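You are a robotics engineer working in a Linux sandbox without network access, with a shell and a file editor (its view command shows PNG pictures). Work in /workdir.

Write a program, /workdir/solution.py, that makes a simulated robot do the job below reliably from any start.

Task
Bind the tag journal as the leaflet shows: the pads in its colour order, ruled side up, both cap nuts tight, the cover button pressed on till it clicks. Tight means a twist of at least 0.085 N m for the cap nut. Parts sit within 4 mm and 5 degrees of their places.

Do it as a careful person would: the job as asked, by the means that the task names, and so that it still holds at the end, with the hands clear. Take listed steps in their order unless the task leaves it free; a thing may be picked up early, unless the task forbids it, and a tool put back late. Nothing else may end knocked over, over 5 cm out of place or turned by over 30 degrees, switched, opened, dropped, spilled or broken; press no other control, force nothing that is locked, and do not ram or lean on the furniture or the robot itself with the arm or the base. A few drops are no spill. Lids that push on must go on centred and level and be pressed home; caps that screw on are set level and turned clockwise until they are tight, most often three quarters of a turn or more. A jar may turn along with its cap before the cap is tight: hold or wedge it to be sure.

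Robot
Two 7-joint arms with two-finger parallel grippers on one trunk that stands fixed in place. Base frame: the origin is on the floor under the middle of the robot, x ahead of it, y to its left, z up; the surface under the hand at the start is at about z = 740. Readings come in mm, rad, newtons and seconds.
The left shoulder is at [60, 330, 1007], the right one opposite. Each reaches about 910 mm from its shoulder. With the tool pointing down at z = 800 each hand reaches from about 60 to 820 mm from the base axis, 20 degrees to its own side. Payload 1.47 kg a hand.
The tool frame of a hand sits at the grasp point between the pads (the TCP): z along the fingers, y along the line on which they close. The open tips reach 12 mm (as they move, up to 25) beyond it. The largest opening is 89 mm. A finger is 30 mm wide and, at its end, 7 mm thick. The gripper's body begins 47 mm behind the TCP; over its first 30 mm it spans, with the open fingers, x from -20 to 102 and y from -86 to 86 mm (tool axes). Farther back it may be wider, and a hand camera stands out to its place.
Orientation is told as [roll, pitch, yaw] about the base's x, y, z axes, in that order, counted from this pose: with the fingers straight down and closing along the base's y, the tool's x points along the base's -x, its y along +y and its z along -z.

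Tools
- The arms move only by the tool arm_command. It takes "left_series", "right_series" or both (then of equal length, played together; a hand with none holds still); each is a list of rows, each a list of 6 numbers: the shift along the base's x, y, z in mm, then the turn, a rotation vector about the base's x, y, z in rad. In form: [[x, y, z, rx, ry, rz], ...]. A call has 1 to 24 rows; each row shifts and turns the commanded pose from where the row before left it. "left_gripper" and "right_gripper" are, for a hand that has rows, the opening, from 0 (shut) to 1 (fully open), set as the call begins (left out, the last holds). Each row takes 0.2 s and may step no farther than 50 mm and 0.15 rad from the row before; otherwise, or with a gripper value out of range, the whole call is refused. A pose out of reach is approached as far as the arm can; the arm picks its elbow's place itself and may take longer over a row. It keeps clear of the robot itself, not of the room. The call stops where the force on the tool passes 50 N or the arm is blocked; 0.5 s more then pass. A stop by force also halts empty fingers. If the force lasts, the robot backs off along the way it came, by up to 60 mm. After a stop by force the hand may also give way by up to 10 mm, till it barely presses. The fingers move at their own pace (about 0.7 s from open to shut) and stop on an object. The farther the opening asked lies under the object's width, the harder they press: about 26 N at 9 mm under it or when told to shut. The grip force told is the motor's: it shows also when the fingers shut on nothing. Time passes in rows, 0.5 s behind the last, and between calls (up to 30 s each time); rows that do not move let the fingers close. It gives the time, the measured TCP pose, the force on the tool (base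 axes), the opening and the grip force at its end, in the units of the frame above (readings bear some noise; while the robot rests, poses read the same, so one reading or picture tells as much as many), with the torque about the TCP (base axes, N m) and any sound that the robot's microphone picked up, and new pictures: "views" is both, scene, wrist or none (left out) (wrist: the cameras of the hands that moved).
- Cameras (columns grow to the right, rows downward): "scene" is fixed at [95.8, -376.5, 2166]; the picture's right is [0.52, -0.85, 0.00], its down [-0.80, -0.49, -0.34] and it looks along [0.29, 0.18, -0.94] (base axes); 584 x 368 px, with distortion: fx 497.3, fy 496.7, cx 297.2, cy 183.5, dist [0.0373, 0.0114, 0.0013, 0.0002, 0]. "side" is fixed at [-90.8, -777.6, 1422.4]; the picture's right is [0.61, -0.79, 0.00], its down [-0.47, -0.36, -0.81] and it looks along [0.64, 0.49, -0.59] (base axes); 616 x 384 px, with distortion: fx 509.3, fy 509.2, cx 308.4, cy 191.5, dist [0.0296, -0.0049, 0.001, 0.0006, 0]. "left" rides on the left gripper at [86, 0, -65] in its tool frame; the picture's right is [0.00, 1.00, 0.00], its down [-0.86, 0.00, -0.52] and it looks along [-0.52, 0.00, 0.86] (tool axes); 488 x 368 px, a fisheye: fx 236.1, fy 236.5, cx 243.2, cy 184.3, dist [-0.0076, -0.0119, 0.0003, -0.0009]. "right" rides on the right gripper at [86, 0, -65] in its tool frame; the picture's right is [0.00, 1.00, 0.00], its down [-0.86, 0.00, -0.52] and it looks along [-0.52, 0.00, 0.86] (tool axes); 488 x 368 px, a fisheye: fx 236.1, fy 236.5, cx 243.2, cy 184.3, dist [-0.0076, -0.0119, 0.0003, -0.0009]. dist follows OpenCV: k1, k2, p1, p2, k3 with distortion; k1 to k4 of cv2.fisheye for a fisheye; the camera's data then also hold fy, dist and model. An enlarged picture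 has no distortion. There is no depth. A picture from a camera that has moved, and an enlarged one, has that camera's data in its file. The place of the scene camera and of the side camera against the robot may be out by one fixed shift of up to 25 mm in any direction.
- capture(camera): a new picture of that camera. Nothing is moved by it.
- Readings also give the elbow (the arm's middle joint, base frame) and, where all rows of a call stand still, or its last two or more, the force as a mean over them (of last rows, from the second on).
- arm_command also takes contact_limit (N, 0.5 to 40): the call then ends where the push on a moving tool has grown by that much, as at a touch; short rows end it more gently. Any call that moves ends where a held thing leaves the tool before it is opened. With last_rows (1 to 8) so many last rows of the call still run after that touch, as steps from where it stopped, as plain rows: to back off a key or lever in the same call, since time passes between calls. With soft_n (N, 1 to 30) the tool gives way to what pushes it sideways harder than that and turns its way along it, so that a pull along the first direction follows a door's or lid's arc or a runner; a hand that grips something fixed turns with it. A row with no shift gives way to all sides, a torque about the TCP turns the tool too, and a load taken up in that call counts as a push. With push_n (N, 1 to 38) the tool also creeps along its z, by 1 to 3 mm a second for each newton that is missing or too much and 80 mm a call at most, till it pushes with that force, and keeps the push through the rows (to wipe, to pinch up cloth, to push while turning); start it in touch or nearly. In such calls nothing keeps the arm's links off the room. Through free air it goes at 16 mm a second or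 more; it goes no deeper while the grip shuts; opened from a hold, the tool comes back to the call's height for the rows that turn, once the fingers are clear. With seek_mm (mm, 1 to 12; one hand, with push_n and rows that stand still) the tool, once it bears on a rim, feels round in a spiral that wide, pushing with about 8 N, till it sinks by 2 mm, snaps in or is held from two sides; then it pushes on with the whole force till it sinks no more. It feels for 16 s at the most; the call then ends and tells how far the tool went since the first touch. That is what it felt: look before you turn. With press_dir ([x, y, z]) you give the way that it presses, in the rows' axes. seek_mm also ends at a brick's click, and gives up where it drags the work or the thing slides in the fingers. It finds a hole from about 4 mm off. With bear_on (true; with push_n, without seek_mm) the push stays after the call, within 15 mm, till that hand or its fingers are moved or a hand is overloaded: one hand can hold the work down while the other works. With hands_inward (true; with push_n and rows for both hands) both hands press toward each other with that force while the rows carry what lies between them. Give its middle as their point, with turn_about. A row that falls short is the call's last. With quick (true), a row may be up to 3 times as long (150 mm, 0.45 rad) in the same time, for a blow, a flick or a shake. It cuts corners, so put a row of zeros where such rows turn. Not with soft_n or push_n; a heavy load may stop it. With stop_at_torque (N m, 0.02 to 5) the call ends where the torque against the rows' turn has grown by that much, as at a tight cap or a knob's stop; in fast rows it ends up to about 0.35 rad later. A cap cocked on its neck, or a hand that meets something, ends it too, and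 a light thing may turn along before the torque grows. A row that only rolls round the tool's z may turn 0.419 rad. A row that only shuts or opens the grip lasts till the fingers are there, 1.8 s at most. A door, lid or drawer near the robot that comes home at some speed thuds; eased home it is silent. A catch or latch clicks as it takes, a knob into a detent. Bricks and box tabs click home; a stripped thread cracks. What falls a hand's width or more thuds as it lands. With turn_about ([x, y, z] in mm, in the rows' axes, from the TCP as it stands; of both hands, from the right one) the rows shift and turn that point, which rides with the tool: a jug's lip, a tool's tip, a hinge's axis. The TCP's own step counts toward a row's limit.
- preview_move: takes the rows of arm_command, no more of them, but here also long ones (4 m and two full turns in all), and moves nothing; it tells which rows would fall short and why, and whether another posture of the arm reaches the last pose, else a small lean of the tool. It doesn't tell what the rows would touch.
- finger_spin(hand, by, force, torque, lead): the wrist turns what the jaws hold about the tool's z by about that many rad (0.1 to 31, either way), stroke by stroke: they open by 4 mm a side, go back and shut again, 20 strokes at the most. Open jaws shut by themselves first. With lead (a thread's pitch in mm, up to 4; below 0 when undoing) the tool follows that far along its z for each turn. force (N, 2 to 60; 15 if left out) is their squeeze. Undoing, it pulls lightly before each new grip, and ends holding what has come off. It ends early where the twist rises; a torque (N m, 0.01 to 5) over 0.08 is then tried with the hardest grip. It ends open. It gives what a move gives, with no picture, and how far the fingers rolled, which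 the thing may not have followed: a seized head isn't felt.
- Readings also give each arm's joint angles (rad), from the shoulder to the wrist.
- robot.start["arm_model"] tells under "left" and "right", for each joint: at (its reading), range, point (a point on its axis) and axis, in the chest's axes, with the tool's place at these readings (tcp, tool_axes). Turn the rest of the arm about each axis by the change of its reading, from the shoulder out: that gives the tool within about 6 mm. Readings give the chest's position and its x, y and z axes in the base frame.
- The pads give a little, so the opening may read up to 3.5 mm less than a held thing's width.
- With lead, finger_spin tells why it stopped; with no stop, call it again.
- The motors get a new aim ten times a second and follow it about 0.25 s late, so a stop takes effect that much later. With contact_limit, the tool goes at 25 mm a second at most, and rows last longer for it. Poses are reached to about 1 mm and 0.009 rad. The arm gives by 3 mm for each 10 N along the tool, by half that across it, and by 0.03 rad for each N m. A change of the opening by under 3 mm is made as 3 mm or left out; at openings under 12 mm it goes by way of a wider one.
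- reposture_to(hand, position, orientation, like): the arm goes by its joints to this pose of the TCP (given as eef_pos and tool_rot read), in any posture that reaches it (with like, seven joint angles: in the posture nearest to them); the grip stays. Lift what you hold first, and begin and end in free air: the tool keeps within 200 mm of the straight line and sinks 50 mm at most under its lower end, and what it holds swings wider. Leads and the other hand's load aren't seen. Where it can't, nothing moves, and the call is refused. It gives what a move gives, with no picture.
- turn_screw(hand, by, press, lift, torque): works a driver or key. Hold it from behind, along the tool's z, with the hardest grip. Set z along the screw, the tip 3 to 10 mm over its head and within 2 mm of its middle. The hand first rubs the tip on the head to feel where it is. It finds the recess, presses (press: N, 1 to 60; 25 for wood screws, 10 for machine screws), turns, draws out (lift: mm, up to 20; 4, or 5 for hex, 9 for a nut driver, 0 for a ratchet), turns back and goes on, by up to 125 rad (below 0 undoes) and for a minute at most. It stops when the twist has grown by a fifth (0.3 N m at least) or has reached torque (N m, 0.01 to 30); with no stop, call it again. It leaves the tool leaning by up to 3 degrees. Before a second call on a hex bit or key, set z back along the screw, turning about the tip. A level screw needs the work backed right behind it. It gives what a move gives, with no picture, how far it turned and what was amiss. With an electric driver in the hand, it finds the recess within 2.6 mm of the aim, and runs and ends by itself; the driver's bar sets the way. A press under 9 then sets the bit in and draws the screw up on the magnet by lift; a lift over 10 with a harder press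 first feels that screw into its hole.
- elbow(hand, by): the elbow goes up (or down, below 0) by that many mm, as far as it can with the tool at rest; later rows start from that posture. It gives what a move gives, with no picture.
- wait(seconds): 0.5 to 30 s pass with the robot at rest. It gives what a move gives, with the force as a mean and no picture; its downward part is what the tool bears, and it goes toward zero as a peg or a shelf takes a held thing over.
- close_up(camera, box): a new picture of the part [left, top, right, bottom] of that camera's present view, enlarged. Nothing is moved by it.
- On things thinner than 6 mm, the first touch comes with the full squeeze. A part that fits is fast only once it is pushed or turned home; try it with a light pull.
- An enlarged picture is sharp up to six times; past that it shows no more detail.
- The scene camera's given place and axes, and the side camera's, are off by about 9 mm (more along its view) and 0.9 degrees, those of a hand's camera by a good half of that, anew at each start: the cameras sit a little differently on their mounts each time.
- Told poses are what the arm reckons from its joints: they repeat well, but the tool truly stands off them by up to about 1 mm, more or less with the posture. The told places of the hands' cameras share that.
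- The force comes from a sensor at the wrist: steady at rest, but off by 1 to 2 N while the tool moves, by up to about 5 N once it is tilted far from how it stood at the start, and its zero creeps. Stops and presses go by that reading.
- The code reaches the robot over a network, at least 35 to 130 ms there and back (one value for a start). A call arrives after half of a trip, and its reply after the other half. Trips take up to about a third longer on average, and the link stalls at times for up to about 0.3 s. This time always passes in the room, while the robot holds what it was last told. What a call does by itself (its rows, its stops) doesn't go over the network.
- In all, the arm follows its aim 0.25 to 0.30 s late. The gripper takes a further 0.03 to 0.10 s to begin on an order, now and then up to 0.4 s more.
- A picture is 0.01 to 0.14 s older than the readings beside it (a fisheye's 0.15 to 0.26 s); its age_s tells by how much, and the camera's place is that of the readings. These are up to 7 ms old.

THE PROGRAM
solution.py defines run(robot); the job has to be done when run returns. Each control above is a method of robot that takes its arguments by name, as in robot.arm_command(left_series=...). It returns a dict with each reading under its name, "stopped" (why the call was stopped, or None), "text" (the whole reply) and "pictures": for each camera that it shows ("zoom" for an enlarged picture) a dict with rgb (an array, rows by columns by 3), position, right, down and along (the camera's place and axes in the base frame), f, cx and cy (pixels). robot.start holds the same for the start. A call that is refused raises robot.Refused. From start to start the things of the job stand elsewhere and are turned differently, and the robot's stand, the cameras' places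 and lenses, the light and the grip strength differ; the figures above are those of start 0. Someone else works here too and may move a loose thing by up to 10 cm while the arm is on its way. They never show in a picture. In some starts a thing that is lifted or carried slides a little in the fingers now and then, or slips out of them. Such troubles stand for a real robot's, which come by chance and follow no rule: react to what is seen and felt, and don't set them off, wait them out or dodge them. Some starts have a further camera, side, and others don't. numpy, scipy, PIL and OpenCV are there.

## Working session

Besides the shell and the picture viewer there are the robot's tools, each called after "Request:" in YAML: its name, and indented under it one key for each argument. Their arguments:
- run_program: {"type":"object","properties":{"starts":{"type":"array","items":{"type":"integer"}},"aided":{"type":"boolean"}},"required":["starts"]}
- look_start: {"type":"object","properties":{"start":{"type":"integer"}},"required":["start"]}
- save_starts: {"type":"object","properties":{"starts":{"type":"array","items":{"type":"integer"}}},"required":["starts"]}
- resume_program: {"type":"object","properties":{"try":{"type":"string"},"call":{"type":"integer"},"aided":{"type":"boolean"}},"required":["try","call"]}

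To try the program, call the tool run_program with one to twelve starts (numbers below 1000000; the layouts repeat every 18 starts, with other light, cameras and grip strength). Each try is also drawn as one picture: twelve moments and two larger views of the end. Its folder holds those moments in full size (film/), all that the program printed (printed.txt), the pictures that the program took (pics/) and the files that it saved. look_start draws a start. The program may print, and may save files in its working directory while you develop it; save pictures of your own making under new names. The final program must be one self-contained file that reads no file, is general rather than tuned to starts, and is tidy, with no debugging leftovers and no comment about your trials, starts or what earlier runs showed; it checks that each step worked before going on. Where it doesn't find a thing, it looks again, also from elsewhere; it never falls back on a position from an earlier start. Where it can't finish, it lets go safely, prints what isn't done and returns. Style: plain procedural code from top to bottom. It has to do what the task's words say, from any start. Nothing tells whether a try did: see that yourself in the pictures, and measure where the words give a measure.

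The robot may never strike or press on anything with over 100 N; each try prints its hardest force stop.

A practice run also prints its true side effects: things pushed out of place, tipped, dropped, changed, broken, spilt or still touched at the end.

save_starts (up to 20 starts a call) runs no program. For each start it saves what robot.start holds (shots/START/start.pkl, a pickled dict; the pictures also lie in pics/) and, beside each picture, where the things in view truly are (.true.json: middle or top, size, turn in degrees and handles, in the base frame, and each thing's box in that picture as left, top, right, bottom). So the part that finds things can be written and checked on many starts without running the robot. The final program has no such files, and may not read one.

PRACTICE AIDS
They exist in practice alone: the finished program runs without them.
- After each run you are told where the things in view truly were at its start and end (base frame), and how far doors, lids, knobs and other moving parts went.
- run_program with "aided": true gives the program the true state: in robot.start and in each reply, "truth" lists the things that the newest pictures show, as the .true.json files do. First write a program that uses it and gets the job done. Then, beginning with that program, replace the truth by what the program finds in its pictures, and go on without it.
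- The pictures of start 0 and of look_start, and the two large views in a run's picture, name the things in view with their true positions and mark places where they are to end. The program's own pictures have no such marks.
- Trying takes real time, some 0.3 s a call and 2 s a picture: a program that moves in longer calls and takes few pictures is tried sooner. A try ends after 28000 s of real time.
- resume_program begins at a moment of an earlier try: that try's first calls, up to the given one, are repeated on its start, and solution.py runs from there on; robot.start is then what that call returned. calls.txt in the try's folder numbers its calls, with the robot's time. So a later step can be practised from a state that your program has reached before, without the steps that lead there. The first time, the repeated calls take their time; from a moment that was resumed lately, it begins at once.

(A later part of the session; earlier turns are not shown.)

```bash
cd /workdir && sed -n 1,520p solution.py
```

```text
"""Binds the tag journal: the pads in the leaflet's order, cover, strip, cap nuts, cover button.

A pose is [x, y, z, heading, tilt, roll] in the base frame. A hand's own frame has x towards its
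camera and z up its wrist; a part's has its origin on the top outline and x towards its holes.
"""
import itertools
import re

import cv2
import numpy as np
from scipy.optimize import least_squares
from scipy.signal import fftconvolve
from scipy.spatial.transform import Rotation

TABLE = 740.0
CRADLE_TOP = 751.0
BOARD_TOP = 756.0
POST_TOP = 815.0
TRAVEL = 875.0
OPEN = 88.8
NEAREST = 240.0           # nearer than this, the cameras see the robot's own stand
FARTHEST = 670.0          # farther than this to either side of the journal, the table ends
TIGHT, SNUG = 0.1, 0.15   # the twist that a nut has to reach, and the most that it is given
SHOULDERS = {"left": np.array([60, 330, 1007.0]), "right": np.array([60, -330, 1007.0])}
PARKED = {"left": np.array([380, 540, 1020, 0, 0, 0.0]), "right": np.array([380, -540, 1020, 0, 0, 0.0])}
HAND_BOXES = [((-20, 20), (-75, 75), (47, 65)), ((-32, 32), (-50, 50), (65, 160)), ((60, 104), (-12, 12), (55, 90)),
              ((-48, -28), (-25, 25), (85, 125)), ((-55, 55), (-55, 55), (160, 300))]
HAND = np.array([p for box in HAND_BOXES for p in itertools.product(*(np.linspace(*side, 5) for side in box))])
BETWEEN_JAWS = np.array([1, 0, 1, 0, 1, 0])   # the parts of a held thing's pose that the jaws leave free
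NUDGES = ((0, 0), (0, 0), (-1.2, 0), (1.2, 0), (0, 1.2), (0, -1.2))
UNSEEN = np.array([5000, 0, TABLE, 0, 0, 0])

# Length, width and height of the top outline of each kind of part.
SIZES = {"pad": (147, 56, 6), "cover": (150, 58, 4), "strip": (24, 58, 5), "crosswise strip": (58, 24, 5),
         "button": (22, 22, 8.5), "leaning button": (22, 22, 8.5), "upturned button": (22, 22, 10),
         "nut": (14, 14, 13), "lying nut": (14, 14, 7), "upturned nut": (14, 14, 14)}
# Where the fingertips go: ahead of the part's middle and above its underside.
HOLDS = {"pad": (3.5, 0.3), "cover": (4, 0.3), "strip": (-4, 0.7), "crosswise strip": (0, 0.7),
         "button": (0, 3.2), "leaning button": (0, 0), "upturned button": (0, 2),
         "nut": (0, 4), "lying nut": (10, 1), "upturned nut": (10, 4)}
HOLES = {"pad": 61.5, "cover": 62.0, "strip": 0.0}
RIMS = {"nut": 6.25, "button": 10.85, "post": 2.62, "stud": 1.8}
RED, BRASS, BLACK = np.array([0.32, -0.45, -0.38]), np.array([0.36, 0.11, -0.65]), np.array([-0.2, -0.25, -0.27])

NOW = {}      # the robot's latest readings
AIM = {}      # the pose last commanded, by hand
LENS = {}     # each hand's camera, in the hand's frame
WHITE = {}    # each camera's colour cast
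HELD = {}     # the kind of part that a hand holds, and its pose in the hand's frame
SURVEY = []   # the latest pictures of the whole table
LEADS = {}    # where to look for a part, by name
VISITED = []  # where the present search has looked already
CAPPED = []   # the posts that have their nut
FAILED = []   # poses at which taking or setting down a part did not work
SCENE = {"leaflet": UNSEEN, "journal": UNSEEN, "cradle": UNSEEN, "colours": []}


class Setback(Exception):
    """A step did not work out."""


# Geometry

def wrap(angle):
    return (angle + np.pi) % (2 * np.pi) - np.pi


def axes(pose):
    return Rotation.from_euler("ZYX", [pose[3], -pose[4], pose[5]]).as_matrix()


def place(pose, points):
    return pose[:3] + np.asarray(points, float) @ axes(pose).T


def local(pose, points):
    return (np.asarray(points, float) - pose[:3]) @ axes(pose)


def pose_of(position, matrix, near=0.0):
    heading, tilt, roll = Rotation.from_matrix(matrix).as_euler("ZYX")
    return np.r_[position, near + wrap(heading - near), -tilt, roll]


def compose(outer, inner):
    return pose_of(place(outer, inner[:3]), axes(outer) @ axes(inner), outer[3] + inner[3])


def inverse(pose):
    return pose_of(-pose[:3] @ axes(pose), axes(pose).T)


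def raised(pose, by):
    return pose + [0, 0, by, 0, 0, 0]


def is_near(pose, others, distance):
    return any(np.linalg.norm(pose[:2] - other[:2]) < distance for other in others)


def grid(centre, half, step):
    ticks = np.arange(-half, half + 1e-6, step)
    return np.stack(np.broadcast_arrays(centre[0] + ticks[:, None], centre[1] + ticks[None, :], centre[2]), -1)


def bearing(hand, point):
    return np.arctan2(point[1] - SHOULDERS[hand][1], point[0] - SHOULDERS[hand][0])


def tip(width):
    """How far the fingertips reach beyond the TCP at this opening."""
    return np.sqrt(55 ** 2 - (35.5 - (OPEN - width) / 2) ** 2) - 29.7


def strain(hand, pose):
    """Nought for an easy pose, more where the wrist is straight or the arm cramped, infinite out of reach."""
    fingers = -axes(pose)[:, 2]
    wrist = pose[:3] - 247 * fingers - SHOULDERS[hand]
    from_other = np.linalg.norm(wrist + [0, 2 * SHOULDERS[hand][1], 0])
    aside = wrist - (wrist @ fingers) * fingers
    wrist -= 76 * aside / np.linalg.norm(aside)
    span, azimuth = np.linalg.norm(wrist), np.arctan2(wrist[1], wrist[0])
    if not 150 < span < 646 or abs(pose[3] - azimuth) > 2.65:
        return np.inf
    slope = np.arcsin(wrist[2] / span) - np.arccos((span ** 2 + 351 ** 2 - 300 ** 2) / (702 * span)) - 0.22
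    _, sideways, upward = fingers @ axes([0, 0, 0, azimuth, slope, 0])
    straight = max(0, 0.35 - np.hypot(sideways, min(upward, 0)))
    return 5 * straight + max(0, (span - 630) / 4, (190 - span) / 8, (300 - from_other) / 30)


def leaflet_gap(points):
    """How far points are from the standing leaflet."""
    x, y, z = local(SCENE["leaflet"], points).T
    return np.max([0.5 * z - 0.866 * x, np.abs(y) - 210, z - 265], 0)


def beside_journal(points):
    """How far points are from the journal, seen from above; below nought over it."""
    x, y, _ = local(SCENE["journal"], points).T
    return np.maximum(np.abs(x + 62) - 75, np.abs(y) - 30)


def journal_gap(points):
    """How far points are from the stack and its posts."""
    x, y, z = local(SCENE["journal"], points).T
    return np.minimum(np.maximum(beside_journal(points), z),
                      np.max([np.abs(x) - 7, np.abs(y) - 25, points[:, 2] - POST_TOP - 6], 0))


def resting(kind, point):
    """The point at about the height that such a part has there: on the journal, its cradle or the table."""
    beside = beside_journal(point[:3])
    if beside < 4:
        return np.r_[point[:2], SCENE["journal"][2] + 8]
    return np.r_[point[:2], TABLE + 16 if kind in HOLES else (CRADLE_TOP if beside < 17 else TABLE) + 8]


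def finger_points(width):
    across = [side * (width / 2 + thick) for side in (-1, 1) for thick in (0, 7, 14)]
    return np.array(list(itertools.product((-15, -5, 5, 15), across, (-tip(width), 0, 20, 40))))


def risk(hand, pose, width):
    """What speaks against a pose: strain on the arm, nearness to leaflet and journal, earlier failures."""
    points = place(pose, np.vstack([HAND, finger_points(width)]))
    cradle_gap = np.maximum(beside_journal(points) - 17, 3 * (points[:, 2] - CRADLE_TOP))
    gap = min(leaflet_gap(points).min() - 8, journal_gap(points).min() + 2, cradle_gap.min() + 6)
    failures = sum(np.linalg.norm(pose[:3] - old[:3]) < 8 and np.cos(2 * (pose[3] - old[3])) > 0.7 for old in FAILED)
    return strain(hand, pose) + max(0, 15 - gap) / 8 + 3 * failures if gap > 0 else np.inf


# Moving

def told(hand):
    """The hand's pose by the latest readings."""
    position = np.array(NOW[hand + "_eef_pos"], float)
    matrix = Rotation.from_euler("xyz", NOW[hand + "_tool_rot"]).as_matrix() * [-1, -1, 1]
    return pose_of(position, matrix, AIM[hand][3] if hand in AIM else 0)


def note(hand, reply):
    """Keep the readings of a call that leaves the hand where it sees fit."""
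    NOW.update(reply)
    AIM[hand] = told(hand)
    return reply


def steps(start, end, length):
    change = end - start
    count = max(np.linalg.norm(change[:3]) / length, np.abs(change[3:]).sum() / 0.14)
    return np.linspace(start, end, int(np.ceil(count - 1e-6)) + 1)


def go(robot, hand, *goals, width=None, still=1, touch=None):
    """Move through the poses; with touch, only till the push has grown by that many newtons."""
    rows = []
    for goal in goals:
        poses = steps(AIM[hand], goal, 3.5 if touch else 40)
        rows += [np.r_[b[:3] - a[:3], Rotation.from_matrix(axes(b) @ axes(a).T).as_rotvec()].tolist()
                 for a, b in zip(poses, poses[1:])]
        AIM[hand] = goal
    rows += [[0.0] * 6] * still
    options = {"contact_limit": touch} if touch else {}
    if width is not None:
        options[hand + "_gripper"] = min(1.0, float(width) / OPEN)
    for first in range(0, len(rows), 24):
        NOW.update(robot.arm_command(**{hand + "_series": rows[first:first + 24]}, **options))
        if NOW["stopped"] or "out of reach" in NOW["text"]:
            note(hand, NOW)
            if touch and "as much as was asked" in NOW["text"]:
                return
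            raise Setback((NOW["stopped"] or "a pose is out of reach").split(";")[0])
    AIM[hand] = (AIM[hand] + told(hand)) / 2


def lifted(hand, pose):
    """The pose raised clear of the things on the table; a held part stays low, so that it cannot fall far."""
    if hand not in HELD:
        return raised(pose, max(0, TRAVEL - pose[2]))
    kind, held = HELD[hand]
    length, width, height = SIZES[kind]
    underside = place(held, rectangle(length, width, 6)[:, :3] - [0, 0, height])
    points = place(pose, np.vstack([HAND, finger_points(width), underside]))
    floor = np.clip(POST_TOP + 45 - 2 * beside_journal(points), TABLE + 38, POST_TOP + 15)
    return raised(pose, max(0, (floor - points[:, 2]).max()))


def drawn_back(pose):
    """The pose, if need be taken back towards the robot till the hand can pass the leaflet."""
    beyond = local(SCENE["leaflet"], pose[:3])[0] + 60
    return pose - max(0, beyond) * np.r_[axes(SCENE["leaflet"])[:, 0], 0, 0, 0]


def park(robot, hand):
    """Take the hand out of the way and give the arm its usual posture back."""
    if np.linalg.norm(AIM[hand][:3] - PARKED[hand][:3]) > 5:
        high = raised(AIM[hand], max(0, TRAVEL + 60 - AIM[hand][2]))
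        try:
            go(robot, hand, lifted(hand, AIM[hand]), drawn_back(high))
        except Setback:
            if NOW["stopped"]:
                raise
        reply = robot.reposture_to(hand=hand, position=PARKED[hand][:3].tolist(), orientation=[0, 0, np.pi],
                                   like=[-0.5, -0.3, 0, 2.3, 0, 1.2, -0.5])
        AIM[hand] = PARKED[hand]
        note(hand, reply)


def travel(robot, hand, goal, width=None, still=4):
    """Go to a pose over the tops of things, with the other hand out of the way."""
    park(robot, "left" if hand == "right" else "right")
    start = AIM[hand]
    near = np.linalg.norm(goal[:2] - start[:2]) < 30 and abs(goal[3] - start[3]) < 0.2
    corners = [start, goal] if near else [start, drawn_back(start), drawn_back(goal), goal]
    way = [lifted(hand, pose) for a, b in zip(corners, corners[1:]) for pose in steps(a, b, 30)]
    go(robot, hand, *way, goal, width=width, still=still)


def viewpoint(hand, eye, heading, tilt):
    """The hand's pose that has its camera at the given point."""
    pose = np.r_[0, 0, 0, heading, tilt, 0]
    pose[:3] = eye - place(pose, LENS[hand]["position"])
    return pose


def go_above(robot, hand, point, height, heading):
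    """Bring the camera over a point, or as nearly as the arm and the leaflet allow."""
    options = []
    for tilt, back, turn in itertools.product((0.25, 0.45, 0.65, 0.85), (0, 40, 80), (0, -0.7, 0.7, -1.4, 1.4)):
        azimuth = bearing(hand, point)
        eye = point + [-back * np.cos(azimuth), -back * np.sin(azimuth), height]
        pose = viewpoint(hand, eye, heading + turn, tilt)
        cost = risk(hand, pose, OPEN) + strain(hand, lifted(hand, pose)) + tilt + back / 30 + abs(turn) / 2
        options.append((cost, pose))
    cost, pose = min(options, key=lambda option: option[0])
    if cost < np.inf:
        travel(robot, hand, pose, OPEN)
    return cost < np.inf


# Pictures

def project(pic, points):
    x, y, z = np.moveaxis((points - pic["position"]) @ pic["axes"], -1, 0)
    if pic.get("model") == "fisheye":
        radius = np.hypot(x, y) + 1e-9
        angle = np.arctan2(radius, z)
        scale = angle * np.polyval([*pic["dist"][::-1], 1], angle ** 2) / radius
    else:
        scale = 1 / np.maximum(z, 1e-3)
    return np.stack([pic["cx"] + pic["f"] * x * scale, pic["cy"] + pic.get("fy", pic["f"]) * y * scale], -1)


def sample(pic, points):
    uv = project(pic, points).astype(np.float32)
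    return cv2.remap(pic["rgb"], uv[..., 0], uv[..., 1], cv2.INTER_LINEAR, borderMode=cv2.BORDER_REPLICATE)


def in_view(pic, points):
    """Which points the picture shows, leaving out where a whole one has the gripper in it."""
    u, v = np.moveaxis(project(pic, points), -1, 0)
    rows, columns = pic["rgb"].shape[:2]
    seen = (u > 2) & (v > 2) & (u < columns - 3) & (v < rows - 3)
    if pic.get("model") == "fisheye":
        u, v = u - pic["cx"], v - pic["cy"]
        seen &= (np.hypot(u, v) < 0.95 * pic["f"]) & ((v < 36) | (np.abs(u) < 75) & (v < 110))
    return seen


def remounted(pic, error):
    """The picture with its camera shifted and turned by the error of its mount."""
    return dict(pic, position=pic["position"] + pic["axes"] @ error[:3],
                axes=pic["axes"] @ Rotation.from_rotvec(error[3:]).as_matrix())


def prepared(raw):
    left, _, right = np.linalg.svd(np.stack([raw["right"], raw["down"], raw["along"]], 1))
    return dict(raw, axes=left @ right, cx=raw["cx"] - 0.5, cy=raw["cy"] - 0.5, rgb=raw["rgb"].astype(np.float32))


def picture(robot, hand, point=None, half=0):
    """A picture of the hand's camera, or a close-up of what lies within half of a point."""
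    if point is None:
        raw = robot.capture(camera=hand)["pictures"][hand]
    else:
        lens, point = LENS[hand], local(told(hand), point)
        rows, columns = lens["rgb"].shape[:2]
        size = int(np.clip(lens["f"] * half / np.linalg.norm(point - lens["position"]), 25, rows / 2))
        u, v = np.clip(project(lens, point), size, [columns - size, rows - size]).astype(int).tolist()
        raw = robot.close_up(camera=hand, box=[u - size, v - size, u + size, v + size])["pictures"]["zoom"]
    pic = remounted(prepared(raw), LENS[hand]["error"])
    if hand not in WHITE:
        points = grid([*pic["position"][:2], TABLE], 300, 4)
        grey = np.median(sample(pic, points)[in_view(pic, points)], 0)
        WHITE[hand] = grey / grey.mean()
    return dict(pic, rgb=pic["rgb"] / WHITE[hand], hand=hand)


def tones(pic, points):
    """Colours of the picture at a grid of points: nought on the bare table, brightness counting little."""
    level = np.log(sample(pic, points) + 2)
    light = level.mean(-1, keepdims=True)
    grey = np.exp(-((level - light) ** 2).sum(-1) / 0.01) * in_view(pic, points) + 1e-9
    level -= np.median(light[grey >= np.percentile(grey, 90) / 2])
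    return level - 0.75 * level.mean(-1, keepdims=True)


def rings(pic, points, radius):
    """How well a circle of this radius round each point of a grid lies on edges."""
    image = cv2.GaussianBlur(np.sqrt(sample(pic, points) + 4), (0, 0), 1.0)
    gx, gy = np.gradient(image, axis=(0, 1))
    strength = (gx ** 2 + gy ** 2).sum(-1)
    field = ((gx + 1j * gy) ** 2).sum(-1) / (strength + 8 * np.median(strength) + 1e-9)
    radius /= np.linalg.norm(points[0, 1] - points[0, 0])
    ticks = np.arange(-int(radius + 4), int(radius + 4) + 1)
    offset = ticks[:, None] + 1j * ticks[None, :]
    kernel = np.exp(-0.8 * (np.abs(offset) - radius) ** 2)
    return fftconvolve(field, kernel / kernel.sum() * np.exp(-2j * np.angle(offset)), "same").real


def candidates(pic, kind, colour, centre, half):
    """Scores and rough poses of what looks like such a part, on the level plane through centre."""
    length, width, _ = SIZES[kind]
    step = min(length, width) / 14
    points = grid(centre, half, step)
    tone = tones(pic, points)
    headings = np.radians(np.arange(-90, 90, 3)) if kind in HOLES else [0]
    if kind == "button":
        plain = cv2.blur(np.linalg.norm(tone - tone.mean(-1, keepdims=True).clip(0), axis=-1), (9, 9)) < 0.2
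        scores = [rings(pic, points, width / 2) * plain * in_view(pic, points)]
    else:
        leeway, unlike = {"nut": 0.35, "strip": 0.12}.get(kind, 0.17), tone - colour
        if kind == "strip":
            unlike -= unlike.mean(-1, keepdims=True).clip(None, 0.08)
        alike = np.exp(-(np.linalg.norm(unlike, axis=-1) / leeway) ** 4) * in_view(pic, points)
        offsets = grid([0, 0, 0], step * (int(np.hypot(length, width) / 2 / step) + 5), step)
        scores = []
        for heading in headings:
            x, y, _ = np.moveaxis(np.abs(local(np.r_[0, 0, 0, heading, 0, 0], offsets)), -1, 0)
            if kind == "nut":
                out, margin, weight = (np.hypot(x, y) - width / 2) / step, 4, 2
            else:
                out, margin, weight = np.maximum(x - length / 2, y - width / 2) / step, 2, 1
            inside, band = np.clip(0.5 - out, 0, 1), np.clip(1.5 - np.abs(out - margin), 0, 1)
            scores.append(fftconvolve(alike, inside / inside.sum() - weight * band / band.sum(), "same"))
    best, which = np.max(scores, 0), np.argmax(scores, 0)
    peaks = (best == cv2.dilate(best, np.ones((15, 15)))) & (best > 0.3)
    return [(score, np.r_[point, headings[k], 0, 0])
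            for score, point, k in zip(best[peaks], points[peaks], which[peaks])]


def circle(x, y, radius, count):
    angle = np.linspace(0, 2 * np.pi, count, endpoint=False)
    normal = np.stack([np.cos(angle), np.sin(angle), 0 * angle], 1)
    return np.c_[[x, y, 0] + radius * normal, normal]


def rectangle(length, width, gap=2):
    xs = np.arange(gap - length / 2, length / 2 - gap / 2, gap)
    ys = np.arange(gap - width / 2, width / 2 - gap / 2, gap)
    return np.array([[x, side * width / 2, 0, 0, side, 0] for side in (-1, 1) for x in xs]
                    + [[side * length / 2, y, 0, side, 0, 0] for side in (-1, 1) for y in ys], float)


def outline(kind):
    """Points on the edges of a part seen from above, each with the direction that leads off the part."""
    if kind in RIMS:
        return circle(0, 0, RIMS[kind], 60)
    holes = [circle(HOLES[kind], y, 3.25, 24) * [1, 1, 1, -1, -1, -1] for y in (-18, 18)]
    return np.vstack([rectangle(*SIZES[kind][:2]), *holes])


def trace(pic, line, pose, depth, slack):
    """Sight lines to the strongest edge near each point of an outline, and how exact each is.

    For a plate, which has walls of some depth, edges count most where its own colour ends.
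    """
    eye = local(pose, pic["position"]) - line[:, :3]
    pixel = np.linalg.norm(eye, axis=1).mean() / pic["f"]
    wall = np.maximum((eye * line[:, 3:]).sum(1), 0) / eye[:, 2] * depth
    offsets, step = np.linspace(-slack - 3 * pixel, slack + 3 * pixel, 61, retstep=True)
    points = place(pose, line[:, None, :3] + line[:, None, 3:] * offsets[:, None])
    profile = cv2.GaussianBlur(np.sqrt(sample(pic, points) + 4), (0, 0), sigmaX=0.8 * pixel / step, sigmaY=0.8)
    inner, outer = (profile[:, np.clip(np.arange(61) + round(side * 3 * pixel / step), 0, 60)] for side in (-1, 1))
    strength = np.linalg.norm(np.gradient(profile, axis=1), axis=2)
    if depth:
        tint = np.log(inner / np.median(profile[:, 0], 0))
        strength *= 0.1 + np.exp(-((tint - 0.75 * tint.mean(-1, keepdims=True)) ** 2).sum(-1) / 0.012)
    strongest = np.arange(len(line)), strength.argmax(1)
    seen = in_view(pic, points[strongest]) & (strongest[1] % 60 > 0)
    if depth:
        seen &= np.linalg.norm(outer - inner, axis=2)[strongest] > 0.3
    doubt = np.where(seen, np.hypot(0.5 * pixel + 0.05, 0.4 * wall), np.inf)
    return (points[strongest] - pic["position"]) @ pic["axes"], doubt


def fit(pics, line, pose, spread, slack, depth=0, mount_spread=(0,) * 6):
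    """Lay an outline on the edges in the pictures. Gives its pose, the share that agrees and the camera's error."""
    spread = np.r_[spread, 0.1, mount_spread]
    free = spread > 0
    first = np.r_[pose, np.zeros(7)]
    state = first.copy()

    def misfit(change, soft):
        state[free] = first[free] + change * spread[free]
        gaps = []
        for pic, (sight, doubt) in zip(pics, traces):
            pic = remounted(pic, state[7:])
            eye, sight = local(state, pic["position"]), sight @ pic["axes"].T @ axes(state)
            hit = eye - sight * eye[2] / sight[:, 2:]
            gaps.append((((hit - line[:, :3]) * line[:, 3:]).sum(1) - state[6]) / doubt)
        gaps = np.concatenate(gaps)
        return np.r_[np.sign(gaps) * soft * np.sqrt(np.log1p((gaps / soft) ** 2)), 2 * change]

    change = np.zeros(free.sum())
    for reach, soft in ((slack, 4), (slack / 2, 2), (slack / 5, 1), (slack / 8, 1)):
        traces = [trace(remounted(pic, state[7:]), line, state, depth, reach) for pic in pics]
        change = least_squares(misfit, change, args=[soft]).x
    traced = np.isfinite(np.concatenate([doubt for _, doubt in traces]))
    agree = traced & (np.abs(misfit(change, 100)[:len(traced)]) < 1.5)
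    return state[:6], agree.mean(), state[7:]


def clutter(centre, half, step):
    """A grid of points on the table, and which of them the survey does not show to be bare."""
    points = grid([*centre[:2], TABLE], half, step)
    bare = [(np.linalg.norm(tones(pic, points), axis=-1) < 0.2) & in_view(pic, points) for pic in SURVEY]
    return points, ~np.any(bare, 0)


def relief(pic, kind, part):
    """A grid of points round a part, each as high as what it shows: a plate on its rest, woodwork or the table."""
    points, underside = grid(part, 160, 1), part[2] - SIZES[kind][2]
    tone = cv2.blur(tones(pic, points), (3, 3))
    plate = np.any([np.linalg.norm(tone - colour, axis=-1) < 0.22 for colour in [RED, *SCENE["colours"]]], 0)
    bare = (np.ptp(tone, axis=-1) < 0.15) & in_view(pic, points)
    borne = underside > TABLE + 3.5 and np.abs(part[4:]).max() < 0.08
    points[..., 2] = np.where(bare, 0, np.where(plate, TABLE + 21, underside - 3 if borne else TABLE + 14))
    return points


def blocked(ground, pose, width):
    """The share of the fingertips that would come down on something."""
    across = [side * (width / 2 + thick) for side in (-1, 1) for thick in (0, 3, 6, 9, 13)]
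    along = [(x, 0) for x in np.linspace(-16, 16, 9)] + [(-16, 6), (-16, 12), (-16, 20)]
    tips = place(pose, [[x, y, z - tip(width)] for x, z in along for y in across])
    rows, columns = np.round(tips[:, :2] - ground[0, 0, :2]).astype(int).clip(0, len(ground) - 1).T
    return (ground[rows, columns, 2] > tips[:, 2]).mean()


# The table, the leaflet and the journal

def survey(robot, lanes):
    """Take pictures of the table from above, along lanes at these values of y."""
    pics = []
    for y, (x, tilt) in itertools.product(lanes, ((430, 0.25), (600, 0.35), (720, 0.55))):
        hand = "left" if y > 0 else "right"
        view = viewpoint(hand, [x, y, 1100], 0, tilt)
        if strain(hand, view) < np.inf:
            travel(robot, hand, view, OPEN)
            pics.append(picture(robot, hand))
    SURVEY[:] = pics


def find_leaflet():
    """Pose of the middle of the leaflet's lower edge, where the table turns white."""
    best, pose = 0.12, None
    for pic, heading in itertools.product(SURVEY, np.radians(np.arange(-30, 31, 1.5))):
        if pic["position"][0] < 660:
            continue
        points = place(np.r_[850, -150, TABLE, heading, 0, 0], grid([0, 0, 0], 500, 2.5)[140:-140])
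        light = np.log(sample(pic, points).mean(-1) + 2)
        rise = np.clip(np.roll(light, -1, 0) - np.roll(light, 2, 0), -0.25, 0.25) * in_view(pic, points)
        score = cv2.filter2D(rise[2:-1], -1, np.r_[-np.ones(12), np.ones(169), -np.ones(12)][None]) / 169
        if score.max() > best:
            best = score.max()
            pose = np.r_[points[2:-1][np.unravel_index(score.argmax(), score.shape)], heading, 0, 0]
    if pose is None:
        raise Setback("the leaflet is not found")
    return pose
```

```bash
cd /workdir && sed -n 521,930p solution.py
```

```text
def read_leaflet(robot):
    """The pads that the leaflet's panels 2 to 8 put on, as (name, kind, colour)."""
    leaflet = SCENE["leaflet"]
    eye = place(leaflet, [min(-90, 730 - leaflet[0]), 0, 440])
    travel(robot, "right", viewpoint("right", eye, leaflet[3], 0.75))
    pic, face = picture(robot, "right"), leaflet + [0, 0, 0, 0, np.radians(60), 0]
    swatch = np.array([[0.7 * (a + b), 0.7 * (b - a), 0] for a in range(-14, 15, 2) for b in (-3, -1, 1, 3)])
    middles = np.array([[[232 - 88 * (k // 5), 165 - 81 * (k % 5), 0]] for k in range(1, 8)])
    best = -np.inf
    for shift in grid([0, 0, 0], 24, 2).reshape(-1, 3):
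        level = np.log(sample(pic, place(face, middles + shift + swatch)) + 2)
        tint = level - level.mean(-1, keepdims=True)
        usual = np.median(tint, 1, keepdims=True)
        score = (np.linalg.norm(usual, axis=-1) - np.linalg.norm(tint - usual, axis=-1)).mean()
        if score > best:
            paper = np.log(sample(pic, place(face, middles + shift + 0.4 * swatch + [16, 20, 0])) + 2)
            best, ink = score, np.median(level, 1) - np.median(paper, 1)
    colours = ink - 0.75 * ink.mean(1, keepdims=True) + 0.15
    if min(np.linalg.norm(a - b) for a, b in itertools.combinations(colours, 2)) < 0.15:
        raise Setback("the leaflet's colours cannot be told apart")
    SCENE["colours"] = colours
    return [(f"pad {k + 1}", "pad", colour) for k, colour in enumerate(colours)]


def spot(pic, kind, colour, centre, half):
    """Candidates on table, cradle and journal, without the leaflet's drawings and the nuts that are on."""
    found = []
    for level in {resting(kind, place(SCENE["journal"], [0, y, 0]))[2] for y in (0, 40, 100)}:
        for score, pose in candidates(pic, kind, colour, [*centre[:2], level], half):
            sight = np.linspace(pose[:3], pic["position"], 60)
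            borne = level in [resting(kind, point)[2] for point in grid(pose, 12, 12).reshape(-1, 3)]
            hidden = journal_gap(sight)[sight[:, 2] < SCENE["journal"][2]].min(initial=9) < 3 and kind not in HOLES
            capped = any(np.linalg.norm(sight - post, axis=1).min() < 11 for post in CAPPED)
            on_table = pose[0] > NEAREST and abs(pose[1] - SCENE["journal"][1]) < FARTHEST
            if on_table and borne and not hidden and not capped and leaflet_gap(sight).min() > 5:
                found.append((score, pose))
    return found


def ranked(found, kind):
    """Candidates, the likeliest first and one to a place."""
    kept = []
    for score, pose in sorted(found, key=lambda option: -option[0]):
        if not is_near(pose, [other for _, other in kept], 0.5 * SIZES[kind][1] + 15):
            kept.append((score, pose))
    return kept


def sightings(kind, colour):
    """Where the survey shows something like this part."""
    return ranked([found for pic in SURVEY for found in spot(pic, kind, colour, pic["position"], 260)], kind)[:7]


def facing(pic, kind, pose):
    """The pose of a plate with x towards the end that has the holes."""
    marks = []
    for end in (HOLES[kind], -HOLES[kind]):
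        right, between, left = (np.log(sample(pic, place(pose, grid([end, y, 0], 3, 1))) + 2) for y in (-18, 0, 18))
        marks.append(min(np.abs(side - np.median(between, (0, 1))).mean() for side in (left, right)))
    return pose if marks[0] >= marks[1] else compose(pose, np.r_[0, 0, 0, np.pi, 0, 0])


def calibrate(robot, hand, pads):
    """Find how the hand's camera sits on its mount, from several views of one pad on its rest."""
    handy = SHOULDERS[hand][:2] * 0.6 + [480, 0]
    seen = [(colour, pose) for _, kind, colour in pads for _, pose in sightings(kind, colour)[:1]]
    for colour, pose in sorted(seen, key=lambda pad: np.linalg.norm(pad[1][:2] - handy))[:3]:
        pics, pose = [], np.r_[pose[:2], TABLE + 20, pose[3:]]
        for x, y, z, turn, tilt in ((0, 0, 190, 0, 0.25), (0, -60, 200, 1.57, 0.55), (0, 0, 190, 1.57, 0.2),
                                    (0, 0, 280, 0, 0.3), (70, 0, 200, 0, 0), (0, 0, 190, -1.57, 0.2),
                                    (0, 60, 200, -1.57, 0.55)):
            view = viewpoint(hand, place(pose, [x, y, z]), pose[3] + turn, tilt)
            if risk(hand, view, OPEN) < 1:
                travel(robot, hand, view)
                pics.append(picture(robot, hand, pose[:3], 100))
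        found = candidates(pics[0], "pad", colour, pose[:3], 130) if len(pics) > 4 else []
        if found:
            pose = max(found, key=lambda option: option[0])[1]
            rough, _, _ = fit(pics[:1], rectangle(*SIZES["pad"][:2]), pose, [10, 10, 10, 0.1, 0.02, 0.02], 10, 6)
            pose[3] = facing(pics[0], "pad", rough)[3]
            pose, agree, error = fit(pics, outline("pad"), pose, [10, 10, 0.3, 0.05, 0.01, 0.01], 18, 6,
                                     [5, 5, 5, 0.01, 0.01, 0.01])
            if agree > 0.8:
                LENS[hand] = dict(remounted(LENS[hand], error), error=error)
                SURVEY[:] = [remounted(pic, error) if pic["hand"] == hand else pic for pic in SURVEY]
                return
    raise Setback(f"the {hand} camera could not be checked against a pad")


def find_pin(robot, kind, point, half):
    """Where a post or the cover's stud stands, seen from straight above."""
    for height in (66, 50, 80, 66):
        travel(robot, "right", viewpoint("right", np.r_[point[:2], TRAVEL + height], 0, 0))
        pic, points = picture(robot, "right", point, half + 6), grid(point, half + 4, 0.2)
        score = rings(pic, points, RIMS[kind])[20:-20, 20:-20]
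        rough = points[20:-20, 20:-20][np.unravel_index(score.argmax(), score.shape)]
        pose, agree, _ = fit([pic], outline(kind), np.r_[rough, 0, 0, 0], [1, 1, 0, 0, 0, 0], 1.2)
        if score.max() > 0.5 and agree > 0.7:
            if np.linalg.norm(pose[:2] - point[:2]) < 3:
                return pose[:3]
            point = pose[:3]
        else:
            half = min(half + 4, 14)
    raise Setback(f"the {kind} is not seen")


def find_post(robot, y, half=5):
    return find_pin(robot, "post", np.r_[place(SCENE["journal"], [0, y, 0])[:2], POST_TOP - 2], half)


def find_posts(robot, half=5):
    """Measure the journal's pose: between its two posts, on top of what is bound so far."""
    journal = SCENE["journal"]
    right, left = find_post(robot, -18, half), find_post(robot, 18, half)
    if abs(np.linalg.norm(left - right) - 36) > 1:
        raise Setback("the posts are not seen clearly")
    journal[:2] = (right + left)[:2] / 2
    journal[3] = np.arctan2(right[0] - left[0], left[1] - right[1])


def warmth(pose):
    """How warm in colour the survey shows the surroundings of a board."""
    pic = min(SURVEY, key=lambda pic: np.linalg.norm(pic["position"][:2] - pose[:2]))
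    offsets = grid([0, 0, 0], 100, 4)
    beside = (np.abs(np.abs(offsets[..., 1]) - 38) < 4) & (np.abs(offsets[..., 0]) < 75)
    return np.median(tones(pic, place(pose, offsets))[beside] @ [1, 0, -1])


def find_journal(robot):
    """The back board is the red board that has the cradle's wood and brass all round it."""
    SCENE["journal"] = UNSEEN
    boards = [pose for _, pose in sightings("cover", RED)]
    if not boards:
        raise Setback("the back board is not found")
    board = max(boards, key=warmth)
    SCENE["journal"] = np.r_[place(board, [HOLES["cover"], 0, 0])[:2], BOARD_TOP, board[3], 0, 0]
    find_posts(robot, 12)
    SCENE["cradle"] = SCENE["journal"].copy()


def get_ready(robot):
    """Look round, read the leaflet, check the cameras and find the journal. Gives the pads in order."""
    survey(robot, (150, -550, -200))
    SCENE["leaflet"] = find_leaflet()
    pads = read_leaflet(robot)
    for hand in ("left", "right"):
        if not LENS[hand]["error"].any():
            calibrate(robot, hand, pads)
    SCENE["leaflet"] = find_leaflet()
    find_journal(robot)
    return pads


# Finding a part

def brass_patch(pic, rough):
    """The middle of a patch of brass as wide as a nut, or None; a grid of points there and which show brass."""
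    points = grid(rough, 18, 0.2)
    level = cv2.GaussianBlur(np.log(sample(pic, points) + 2), (0, 0), 1)
    brass = cv2.morphologyEx((level[..., 1] - level[..., 2] > 0.5).astype(np.uint8), cv2.MORPH_CLOSE, np.ones((5, 5)))
    cv2.drawContours(brass, cv2.findContours(brass, cv2.RETR_EXTERNAL, cv2.CHAIN_APPROX_SIMPLE)[0], -1, 1, -1)
    inside = cv2.distanceTransform(np.pad(brass, 1), cv2.DIST_L2, 5)[1:-1, 1:-1] * 0.2
    middle = points[inside > inside.max() - 0.5].mean(0) if 5.8 < inside.max() < 10 else None
    return middle, points, brass > 0


def nut_stance(pics, rough):
    """Whether a nut stands, lies (its knurls show, x towards the cap) or is upturned, and its rough pose."""
    middle, points, brass = brass_patch(pics[0], rough)
    if middle is None:
        return None, None
    pose, distance = np.r_[middle, 0, 0, 0], np.linalg.norm(points - middle, axis=-1)
    light = cv2.GaussianBlur(np.log(sample(pics[0], points)[..., 1] + 2), (0, 0), 1)
    gx, gy = np.gradient(light - cv2.GaussianBlur(light, (0, 0), 5), 0.2)
    stripes = ((gx + 1j * gy) ** 2)[distance < 4.5].mean()
    hollow = light[(distance > 3.5) & (distance < 5.5)].mean() - light[distance < 2].mean()
    kind = "lying nut" if abs(stripes) > 0.013 else "upturned nut" if hollow > 0.22 else "nut"
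    if kind == "lying nut":
        pose[3] = np.angle(-stripes) / 2
        x, y, _ = np.moveaxis(local(pose, points), -1, 0)
        brass &= distance < 10
        x -= np.percentile(x[brass], [1, 99]).mean()
        ahead, behind = (brass[(np.abs(x - end) < 0.6) & (np.abs(y) > 4)].sum() for end in (5.2, -5.2))
        pose[3] += np.pi * (ahead > behind)
    other = brass_patch(pics[1], middle)[0] if len(pics) > 1 else None
    if other is not None:
        base = (pics[1]["position"] - pics[0]["position"])[:2]
        parallax = (middle - other)[:2] @ base / (base @ base)
        pose[:3] += (pics[0]["position"] - middle) * parallax / (1 + parallax)
    pose[2] = max(pose[2], TABLE + 7) + SIZES[kind][2] - 7
    return kind, pose


def is_ruled(pic, pose):
    """Whether fine lines run across the face of a pad."""
    face = np.log(sample(pic, place(pose, grid([0, 0, 0], 20, 0.25))).mean(-1) + 2)
    fine = (face - cv2.GaussianBlur(face, (0, 0), 4))[8:-8, 8:-8]
    return fine.mean(1).std() > 1.6 * fine.mean(0).std()


def shows_socket(pic, pose):
    """Whether a sharp edge runs round the middle of the button's face."""
    points = grid(pose, 8, 0.2)
    light = cv2.GaussianBlur(np.log(sample(pic, points).mean(-1) + 2), (0, 0), 1.5)
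    slope, radius = np.hypot(*np.gradient(light)), np.linalg.norm(points - pose[:3], axis=-1)
    return slope[np.abs(radius - 3.5) < 0.6].mean() > 6 * slope[np.abs(radius - 6) < 1].mean()


def measure(pics, kind, rough):
    """The kind and the pose of the part in close-ups from above, or None if they do not show one."""
    if kind == "nut":
        kind, rough = nut_stance(pics, rough)
        if kind != "nut":
            return kind and (kind, rough)
    if kind in HOLES:
        length, width, depth = SIZES[kind]
        line, spread, slack = rectangle(length, width), [5, 5, 10, 0.1, 0.1, 0.1], length / 30 + 3
    else:
        line, spread, slack, depth = outline(kind), [5, 5, 10, 0, 0, 0], 2, 0
    fits = []
    leaning = [(10, 0.4, 0), (10, -0.4, 0), (15, 0.7, 0), (0, 0, 0.4), (0, 0, -0.4)] * (kind in HOLES)
    for rise, tilt, roll in [(0, 0, 0), (8, 0, 0), (-8, 0, 0), (16, 0, 0), *leaning]:
        pose, agree, _ = fit(pics[:1], line, rough + [0, 0, rise, 0, tilt, roll], spread, slack, depth)
        if len(pics) > 1:
            pose, both, _ = fit(pics, line, pose, spread, slack, depth)
            agree = (agree + both) / 2
        fits.append((pose, agree))
        if agree > 0.85:
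            break
    pose, agree = max(fits, key=lambda result: result[1])
    if kind == "pad" and agree > 0.6 and not is_ruled(pics[0], pose):
        raise Setback("its ruled side is not up")
    if kind == "strip" and abs(pose[4]) < 0.2:
        pose[4] = 0
    if kind == "button" and agree > 0.55 and shows_socket(pics[0], pose):
        kind = "upturned button"
    pose[2] = max(pose[2], TABLE + SIZES[kind][2])
    if kind in HOLES:
        return (kind, facing(pics[0], kind, pose)) if agree > 0.6 else None
    if kind == "button" and 0.55 < agree < 0.85 and clutter(pose, 20, 2)[1].mean() > 0.1:
        return "leaning button", np.r_[pose[:2], rough[2] + 4, 0, 0, 0]
    return (kind, pose) if agree > (0.6 if kind == "nut" else 0.55) else None


def tip_over(robot, kind, rough, pic):
    """Brush across what may be a part standing on edge, just above the height of the things that lie flat."""
    gx, gy = np.gradient(cv2.GaussianBlur(np.log(sample(pic, grid(rough, 12, 0.5)).mean(-1) + 2), (0, 0), 1))
    across, ground, options = np.angle(((gx + 1j * gy) ** 2).sum()) / 2, relief(pic, kind, rough), []
    for hand, side, turn in itertools.product(SHOULDERS, (-1, 1), (-np.pi / 2, np.pi / 2)):
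        twist = wrap(across + turn - bearing(hand, rough))
        along = side * np.r_[np.cos(across), np.sin(across), 0, 0, 0, 0]
        start = np.r_[rough[:2], TABLE + 16 + tip(0), bearing(hand, rough) + twist, 0, 0] - 28 * along
        cost = (risk(hand, start, 0) + risk(hand, start + 40 * along, 0) + 0.1 * abs(twist) + (hand == "left")
                + 3 * blocked(ground, raised(start + 45 * along, -15), 0))
        options.append((cost, hand, start, along))
    cost, hand, start, along = min(options, key=lambda option: option[0])
    if cost < np.inf:
        FAILED.append(start)
        travel(robot, hand, raised(start, 40), 0, still=1)
        go(robot, hand, start, touch=4)
        go(robot, hand, AIM[hand] + 40 * along, touch=4)
        go(robot, hand, raised(AIM[hand], 40))


def inspect(robot, part, guess, thorough):
    """Look closely where a part is thought to be; if thorough, tip over what resembles it but does not lie flat.

    Gives its kind, its pose and a picture, or else None; and the places round about that look like it.
    """
    _, kind, colour = part
    large = kind in ("pad", "cover")
    point = resting(kind, guess)
    left, right = (np.linalg.norm(point[:2] - shoulder[:2]) for shoulder in SHOULDERS.values())
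    hand = "right" if right < max(left, 700) else "left"
    heading = bearing(hand, point)
    if large:
        heading += wrap(2 * (guess[3] - heading)) / 2
    if not go_above(robot, hand, point, 195 if large else 165, heading):
        return None, []
    pic = picture(robot, hand)
    found = ranked([(score - np.linalg.norm(pose[:2] - point[:2]) / 400, pose)
                    for score, pose in spot(pic, kind, colour, point, 200 if large else 140)], kind)
    rough = next((pose for _, pose in found if is_near(pose, [point], 12)), None)
    if rough is None:
        return None, found
    pics = [picture(robot, hand, rough[:3], 88 if large else 42)]
    aside = place(np.r_[rough[:3], heading, 0, 0], [-15, 50, 0])
    if kind in ("strip", "nut") and go_above(robot, hand, aside, 165, heading):
        pics.append(picture(robot, hand, rough[:3], 42))
    result = measure(pics, kind, rough)
    if thorough and not result and kind in ("strip", "button"):
        tip_over(robot, kind, rough, pic)
    return result and (*result, pic), found


def locate(robot, part):
    """Follow the leads to a part, then what the survey shows, then a new survey; the likeliest place first."""
    name, kind, colour = part
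    places = [(2, pose) for pose in LEADS[name]]
    for source, looks in (("leads", 4), ("survey", 7), ("new survey", 16)):
        if source == "new survey":
            survey(robot, SCENE["journal"][1] + np.array([600, 310, -570, -290, 0]))
            places, VISITED[:] = [], []
        if source != "leads":
            places += sightings(kind, colour)
        for _ in range(looks):
            places = [(score, pose) for score, pose in places if not is_near(pose, VISITED, 10)]
            if not places:
                break
            VISITED.append(max(places, key=lambda option: option[0])[1])
            result, others = inspect(robot, part, VISITED[-1], source == "new survey")
            if result:
                LEADS[name], VISITED[:] = [result[1]], []
                return result
            places += others
    raise Setback("it is not found")


# Handling a part

def grasps(kind, pose, ground):
    """Ways to take a part, as (cost, hand, hand's pose, part's kind and pose, whether it can go straight on)."""
    if kind == "strip":
        yield from grasps("crosswise strip", compose(pose, np.r_[0, 0, 0, np.pi / 2, 0, 0]), ground)
    length, width, height = SIZES[kind]
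    usual, above = HOLDS[kind]
    if kind in HOLES and (pose[2] > TABLE + 23 or abs(pose[5]) > 0.15):
        above = 1.8
    rolled = 10 * (abs(pose[5]) > 0.32 and pose[2] < TABLE + 30)
    turns = np.radians(np.arange(-180, 180, 15 if length == width else 180))
    shifts = [(tilt, usual) for tilt in (0, 0.3, 0.45, 0.6, 0.75, 0.9, 1.05)]
    shifts += [(0, side * ahead) for side in (-1, 1) for ahead in ((24, 60, 71) if length > 100 else (6, 12))]
    for hand, turn, (tilt, ahead) in itertools.product(SHOULDERS, turns, shifts):
        turned = compose(pose, np.r_[0, 0, 0, turn, 0, 0])
        askew = bool(turn) and kind in (*HOLES, "lying nut")
        corner = min(15, 2 / np.tan(tilt)) if tilt else 15 - ahead
        fingertip = compose(turned, np.r_[-corner, 0, above - height, 0, tilt, 0])
        grasp = compose(fingertip, np.r_[15, 0, tip(width), 0, 0, 0])
        twist = wrap(grasp[3] - bearing(hand, grasp))
        grasp[3] = bearing(hand, grasp) + twist
        plain = tilt == 0 and ahead == usual and not askew
        direct = plain and hand == "right" and (kind in HOLES or kind in RIMS)
        crowded = blocked(ground, grasp, width + 12) ** (0.5 if length == width else 1)
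        cost = (risk(hand, grasp, width + 12) + strain(hand, lifted(hand, grasp)) + 2 * tilt + 0.1 * abs(twist)
                + askew * (1 + 2 * abs(np.sin(2 * turn))) + (not plain) + (not direct) + (hand == "left")
                + 13 * crowded + abs(ahead) / 200 + rolled)
        yield cost, hand, grasp, kind, turned if length == width and not askew else pose, direct


def way_out(kind, part, ground):
    """The shift that takes a part to the freest place near by, with room for the fingers."""
    length, width, _ = SIZES[kind]
    points, options = ground[::2, ::2], []
    x, y, _ = np.moveaxis(local(np.r_[part[:4], 0, 0], points), -1, 0)
    outside = (np.abs(x) > length / 2 + 4) | (np.abs(y) > width / 2 + 4)
    weight = (points[..., 2] > 0) * outside + 3 * (beside_journal(points) < 20) * (length != width)
    for distance, angle in itertools.product((18, 30, 45, 60, 80), np.radians(np.arange(0, 360, 22.5))):
        dx, dy = distance * np.cos(angle), distance * np.sin(angle)
        covered = [(np.abs(x - k * dx) < length / 2) & (np.abs(y - k * dy) < width / 2) for k in np.linspace(0.2, 1, 5)]
        if length == width:
            cost = 30 * np.any(covered, 0) + 2 * (np.hypot(x - dx, y - dy) < width / 2 + 20)
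        else:
            fingers = (np.abs(x - dx) < 26) & (np.abs(y - dy) < width / 2 + 22)
            cost = 3 * fingers + np.any(covered, 0) + covered[-1]
        shift = np.r_[axes([0, 0, 0, part[3], 0, 0]) @ [dx, dy, 0], 0, 0, 0]
        options.append(((weight * cost).sum() + distance + max(0, part[0] - 700) * shift[0] / 20, shift))
    return min(options, key=lambda option: option[0])[1]


def draw_clear(robot, kind, part, ground):
    """Slide a part away from what keeps the fingers from its sides, with shut fingers on its middle."""
    options, shift = [], way_out(kind, part, ground)
    for hand, tilt, turn in itertools.product(SHOULDERS, (0, 0.45, 0.75, 1), np.linspace(-1.6, 1.6, 9)):
        pose = compose(np.r_[part[:3], bearing(hand, part) + turn, tilt, 0], np.r_[15 * (tilt > 0), 0, tip(0), 0, 0, 0])
        cost = sum(risk(hand, stop, 0) + 10 * blocked(ground, stop, 0) * (kind not in HOLES)
                   for stop in (pose, pose + shift))
        options.append((cost + tilt + abs(turn) / 10 + (hand == "left"), hand, pose))
    cost, hand, pose = min(options, key=lambda option: option[0])
    if cost == np.inf:
        raise Setback("it is out of reach")
    travel(robot, hand, raised(pose, 40), 0)
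    go(robot, hand, raised(pose, -15), touch=4)
    if told(hand)[2] > pose[2] + 7:
        raise Setback("the fingers do not get down to it")
    rows = [[0.0] * 6] * 2 + [(shift / 16).tolist()] * 16
    note(hand, robot.arm_command(**{hand + "_series": rows}, push_n=6, press_dir=[0, 0, -1]))
    go(robot, hand, raised(AIM[hand], 30))


def push_along(robot, kind, part, ground):
    """Push a plate lengthwise on its rest, so that one end comes to stand out from its neighbour."""
    length, width, height = SIZES[kind]
    options = []
    for hand, side, turn in itertools.product(SHOULDERS, (-1, 1), (0, np.pi)):
        twist = wrap(part[3] + turn - bearing(hand, part))
        end = np.r_[place(part, [-side * length / 2, 0, -height]), bearing(hand, part) + twist, 0, 0]
        along = side * np.r_[np.cos(part[3]), np.sin(part[3]), 0, 0, 0, 0]
        pose, grasp = raised(end - 21 * along, tip(24)), raised(end + (length + 12) * along, tip(width))
        cost = (risk(hand, pose, 24) + risk(hand, grasp, width + 12) + 0.1 * abs(twist) + (hand == "left")
                + 10 * blocked(ground, pose, 24) + 20 * blocked(ground, grasp, width + 12))
        options.append((cost, hand, pose, along))
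    cost, hand, pose, along = min(options, key=lambda option: option[0])
    if cost == np.inf:
        raise Setback("it is out of reach")
    travel(robot, hand, raised(pose, 40), 24, still=1)
    go(robot, hand, pose, touch=4)
    go(robot, hand, raised(AIM[hand] + 31 * along, 0.5), touch=8)
    go(robot, hand, AIM[hand] - 4 * along, raised(AIM[hand] - 4 * along, 30))
```

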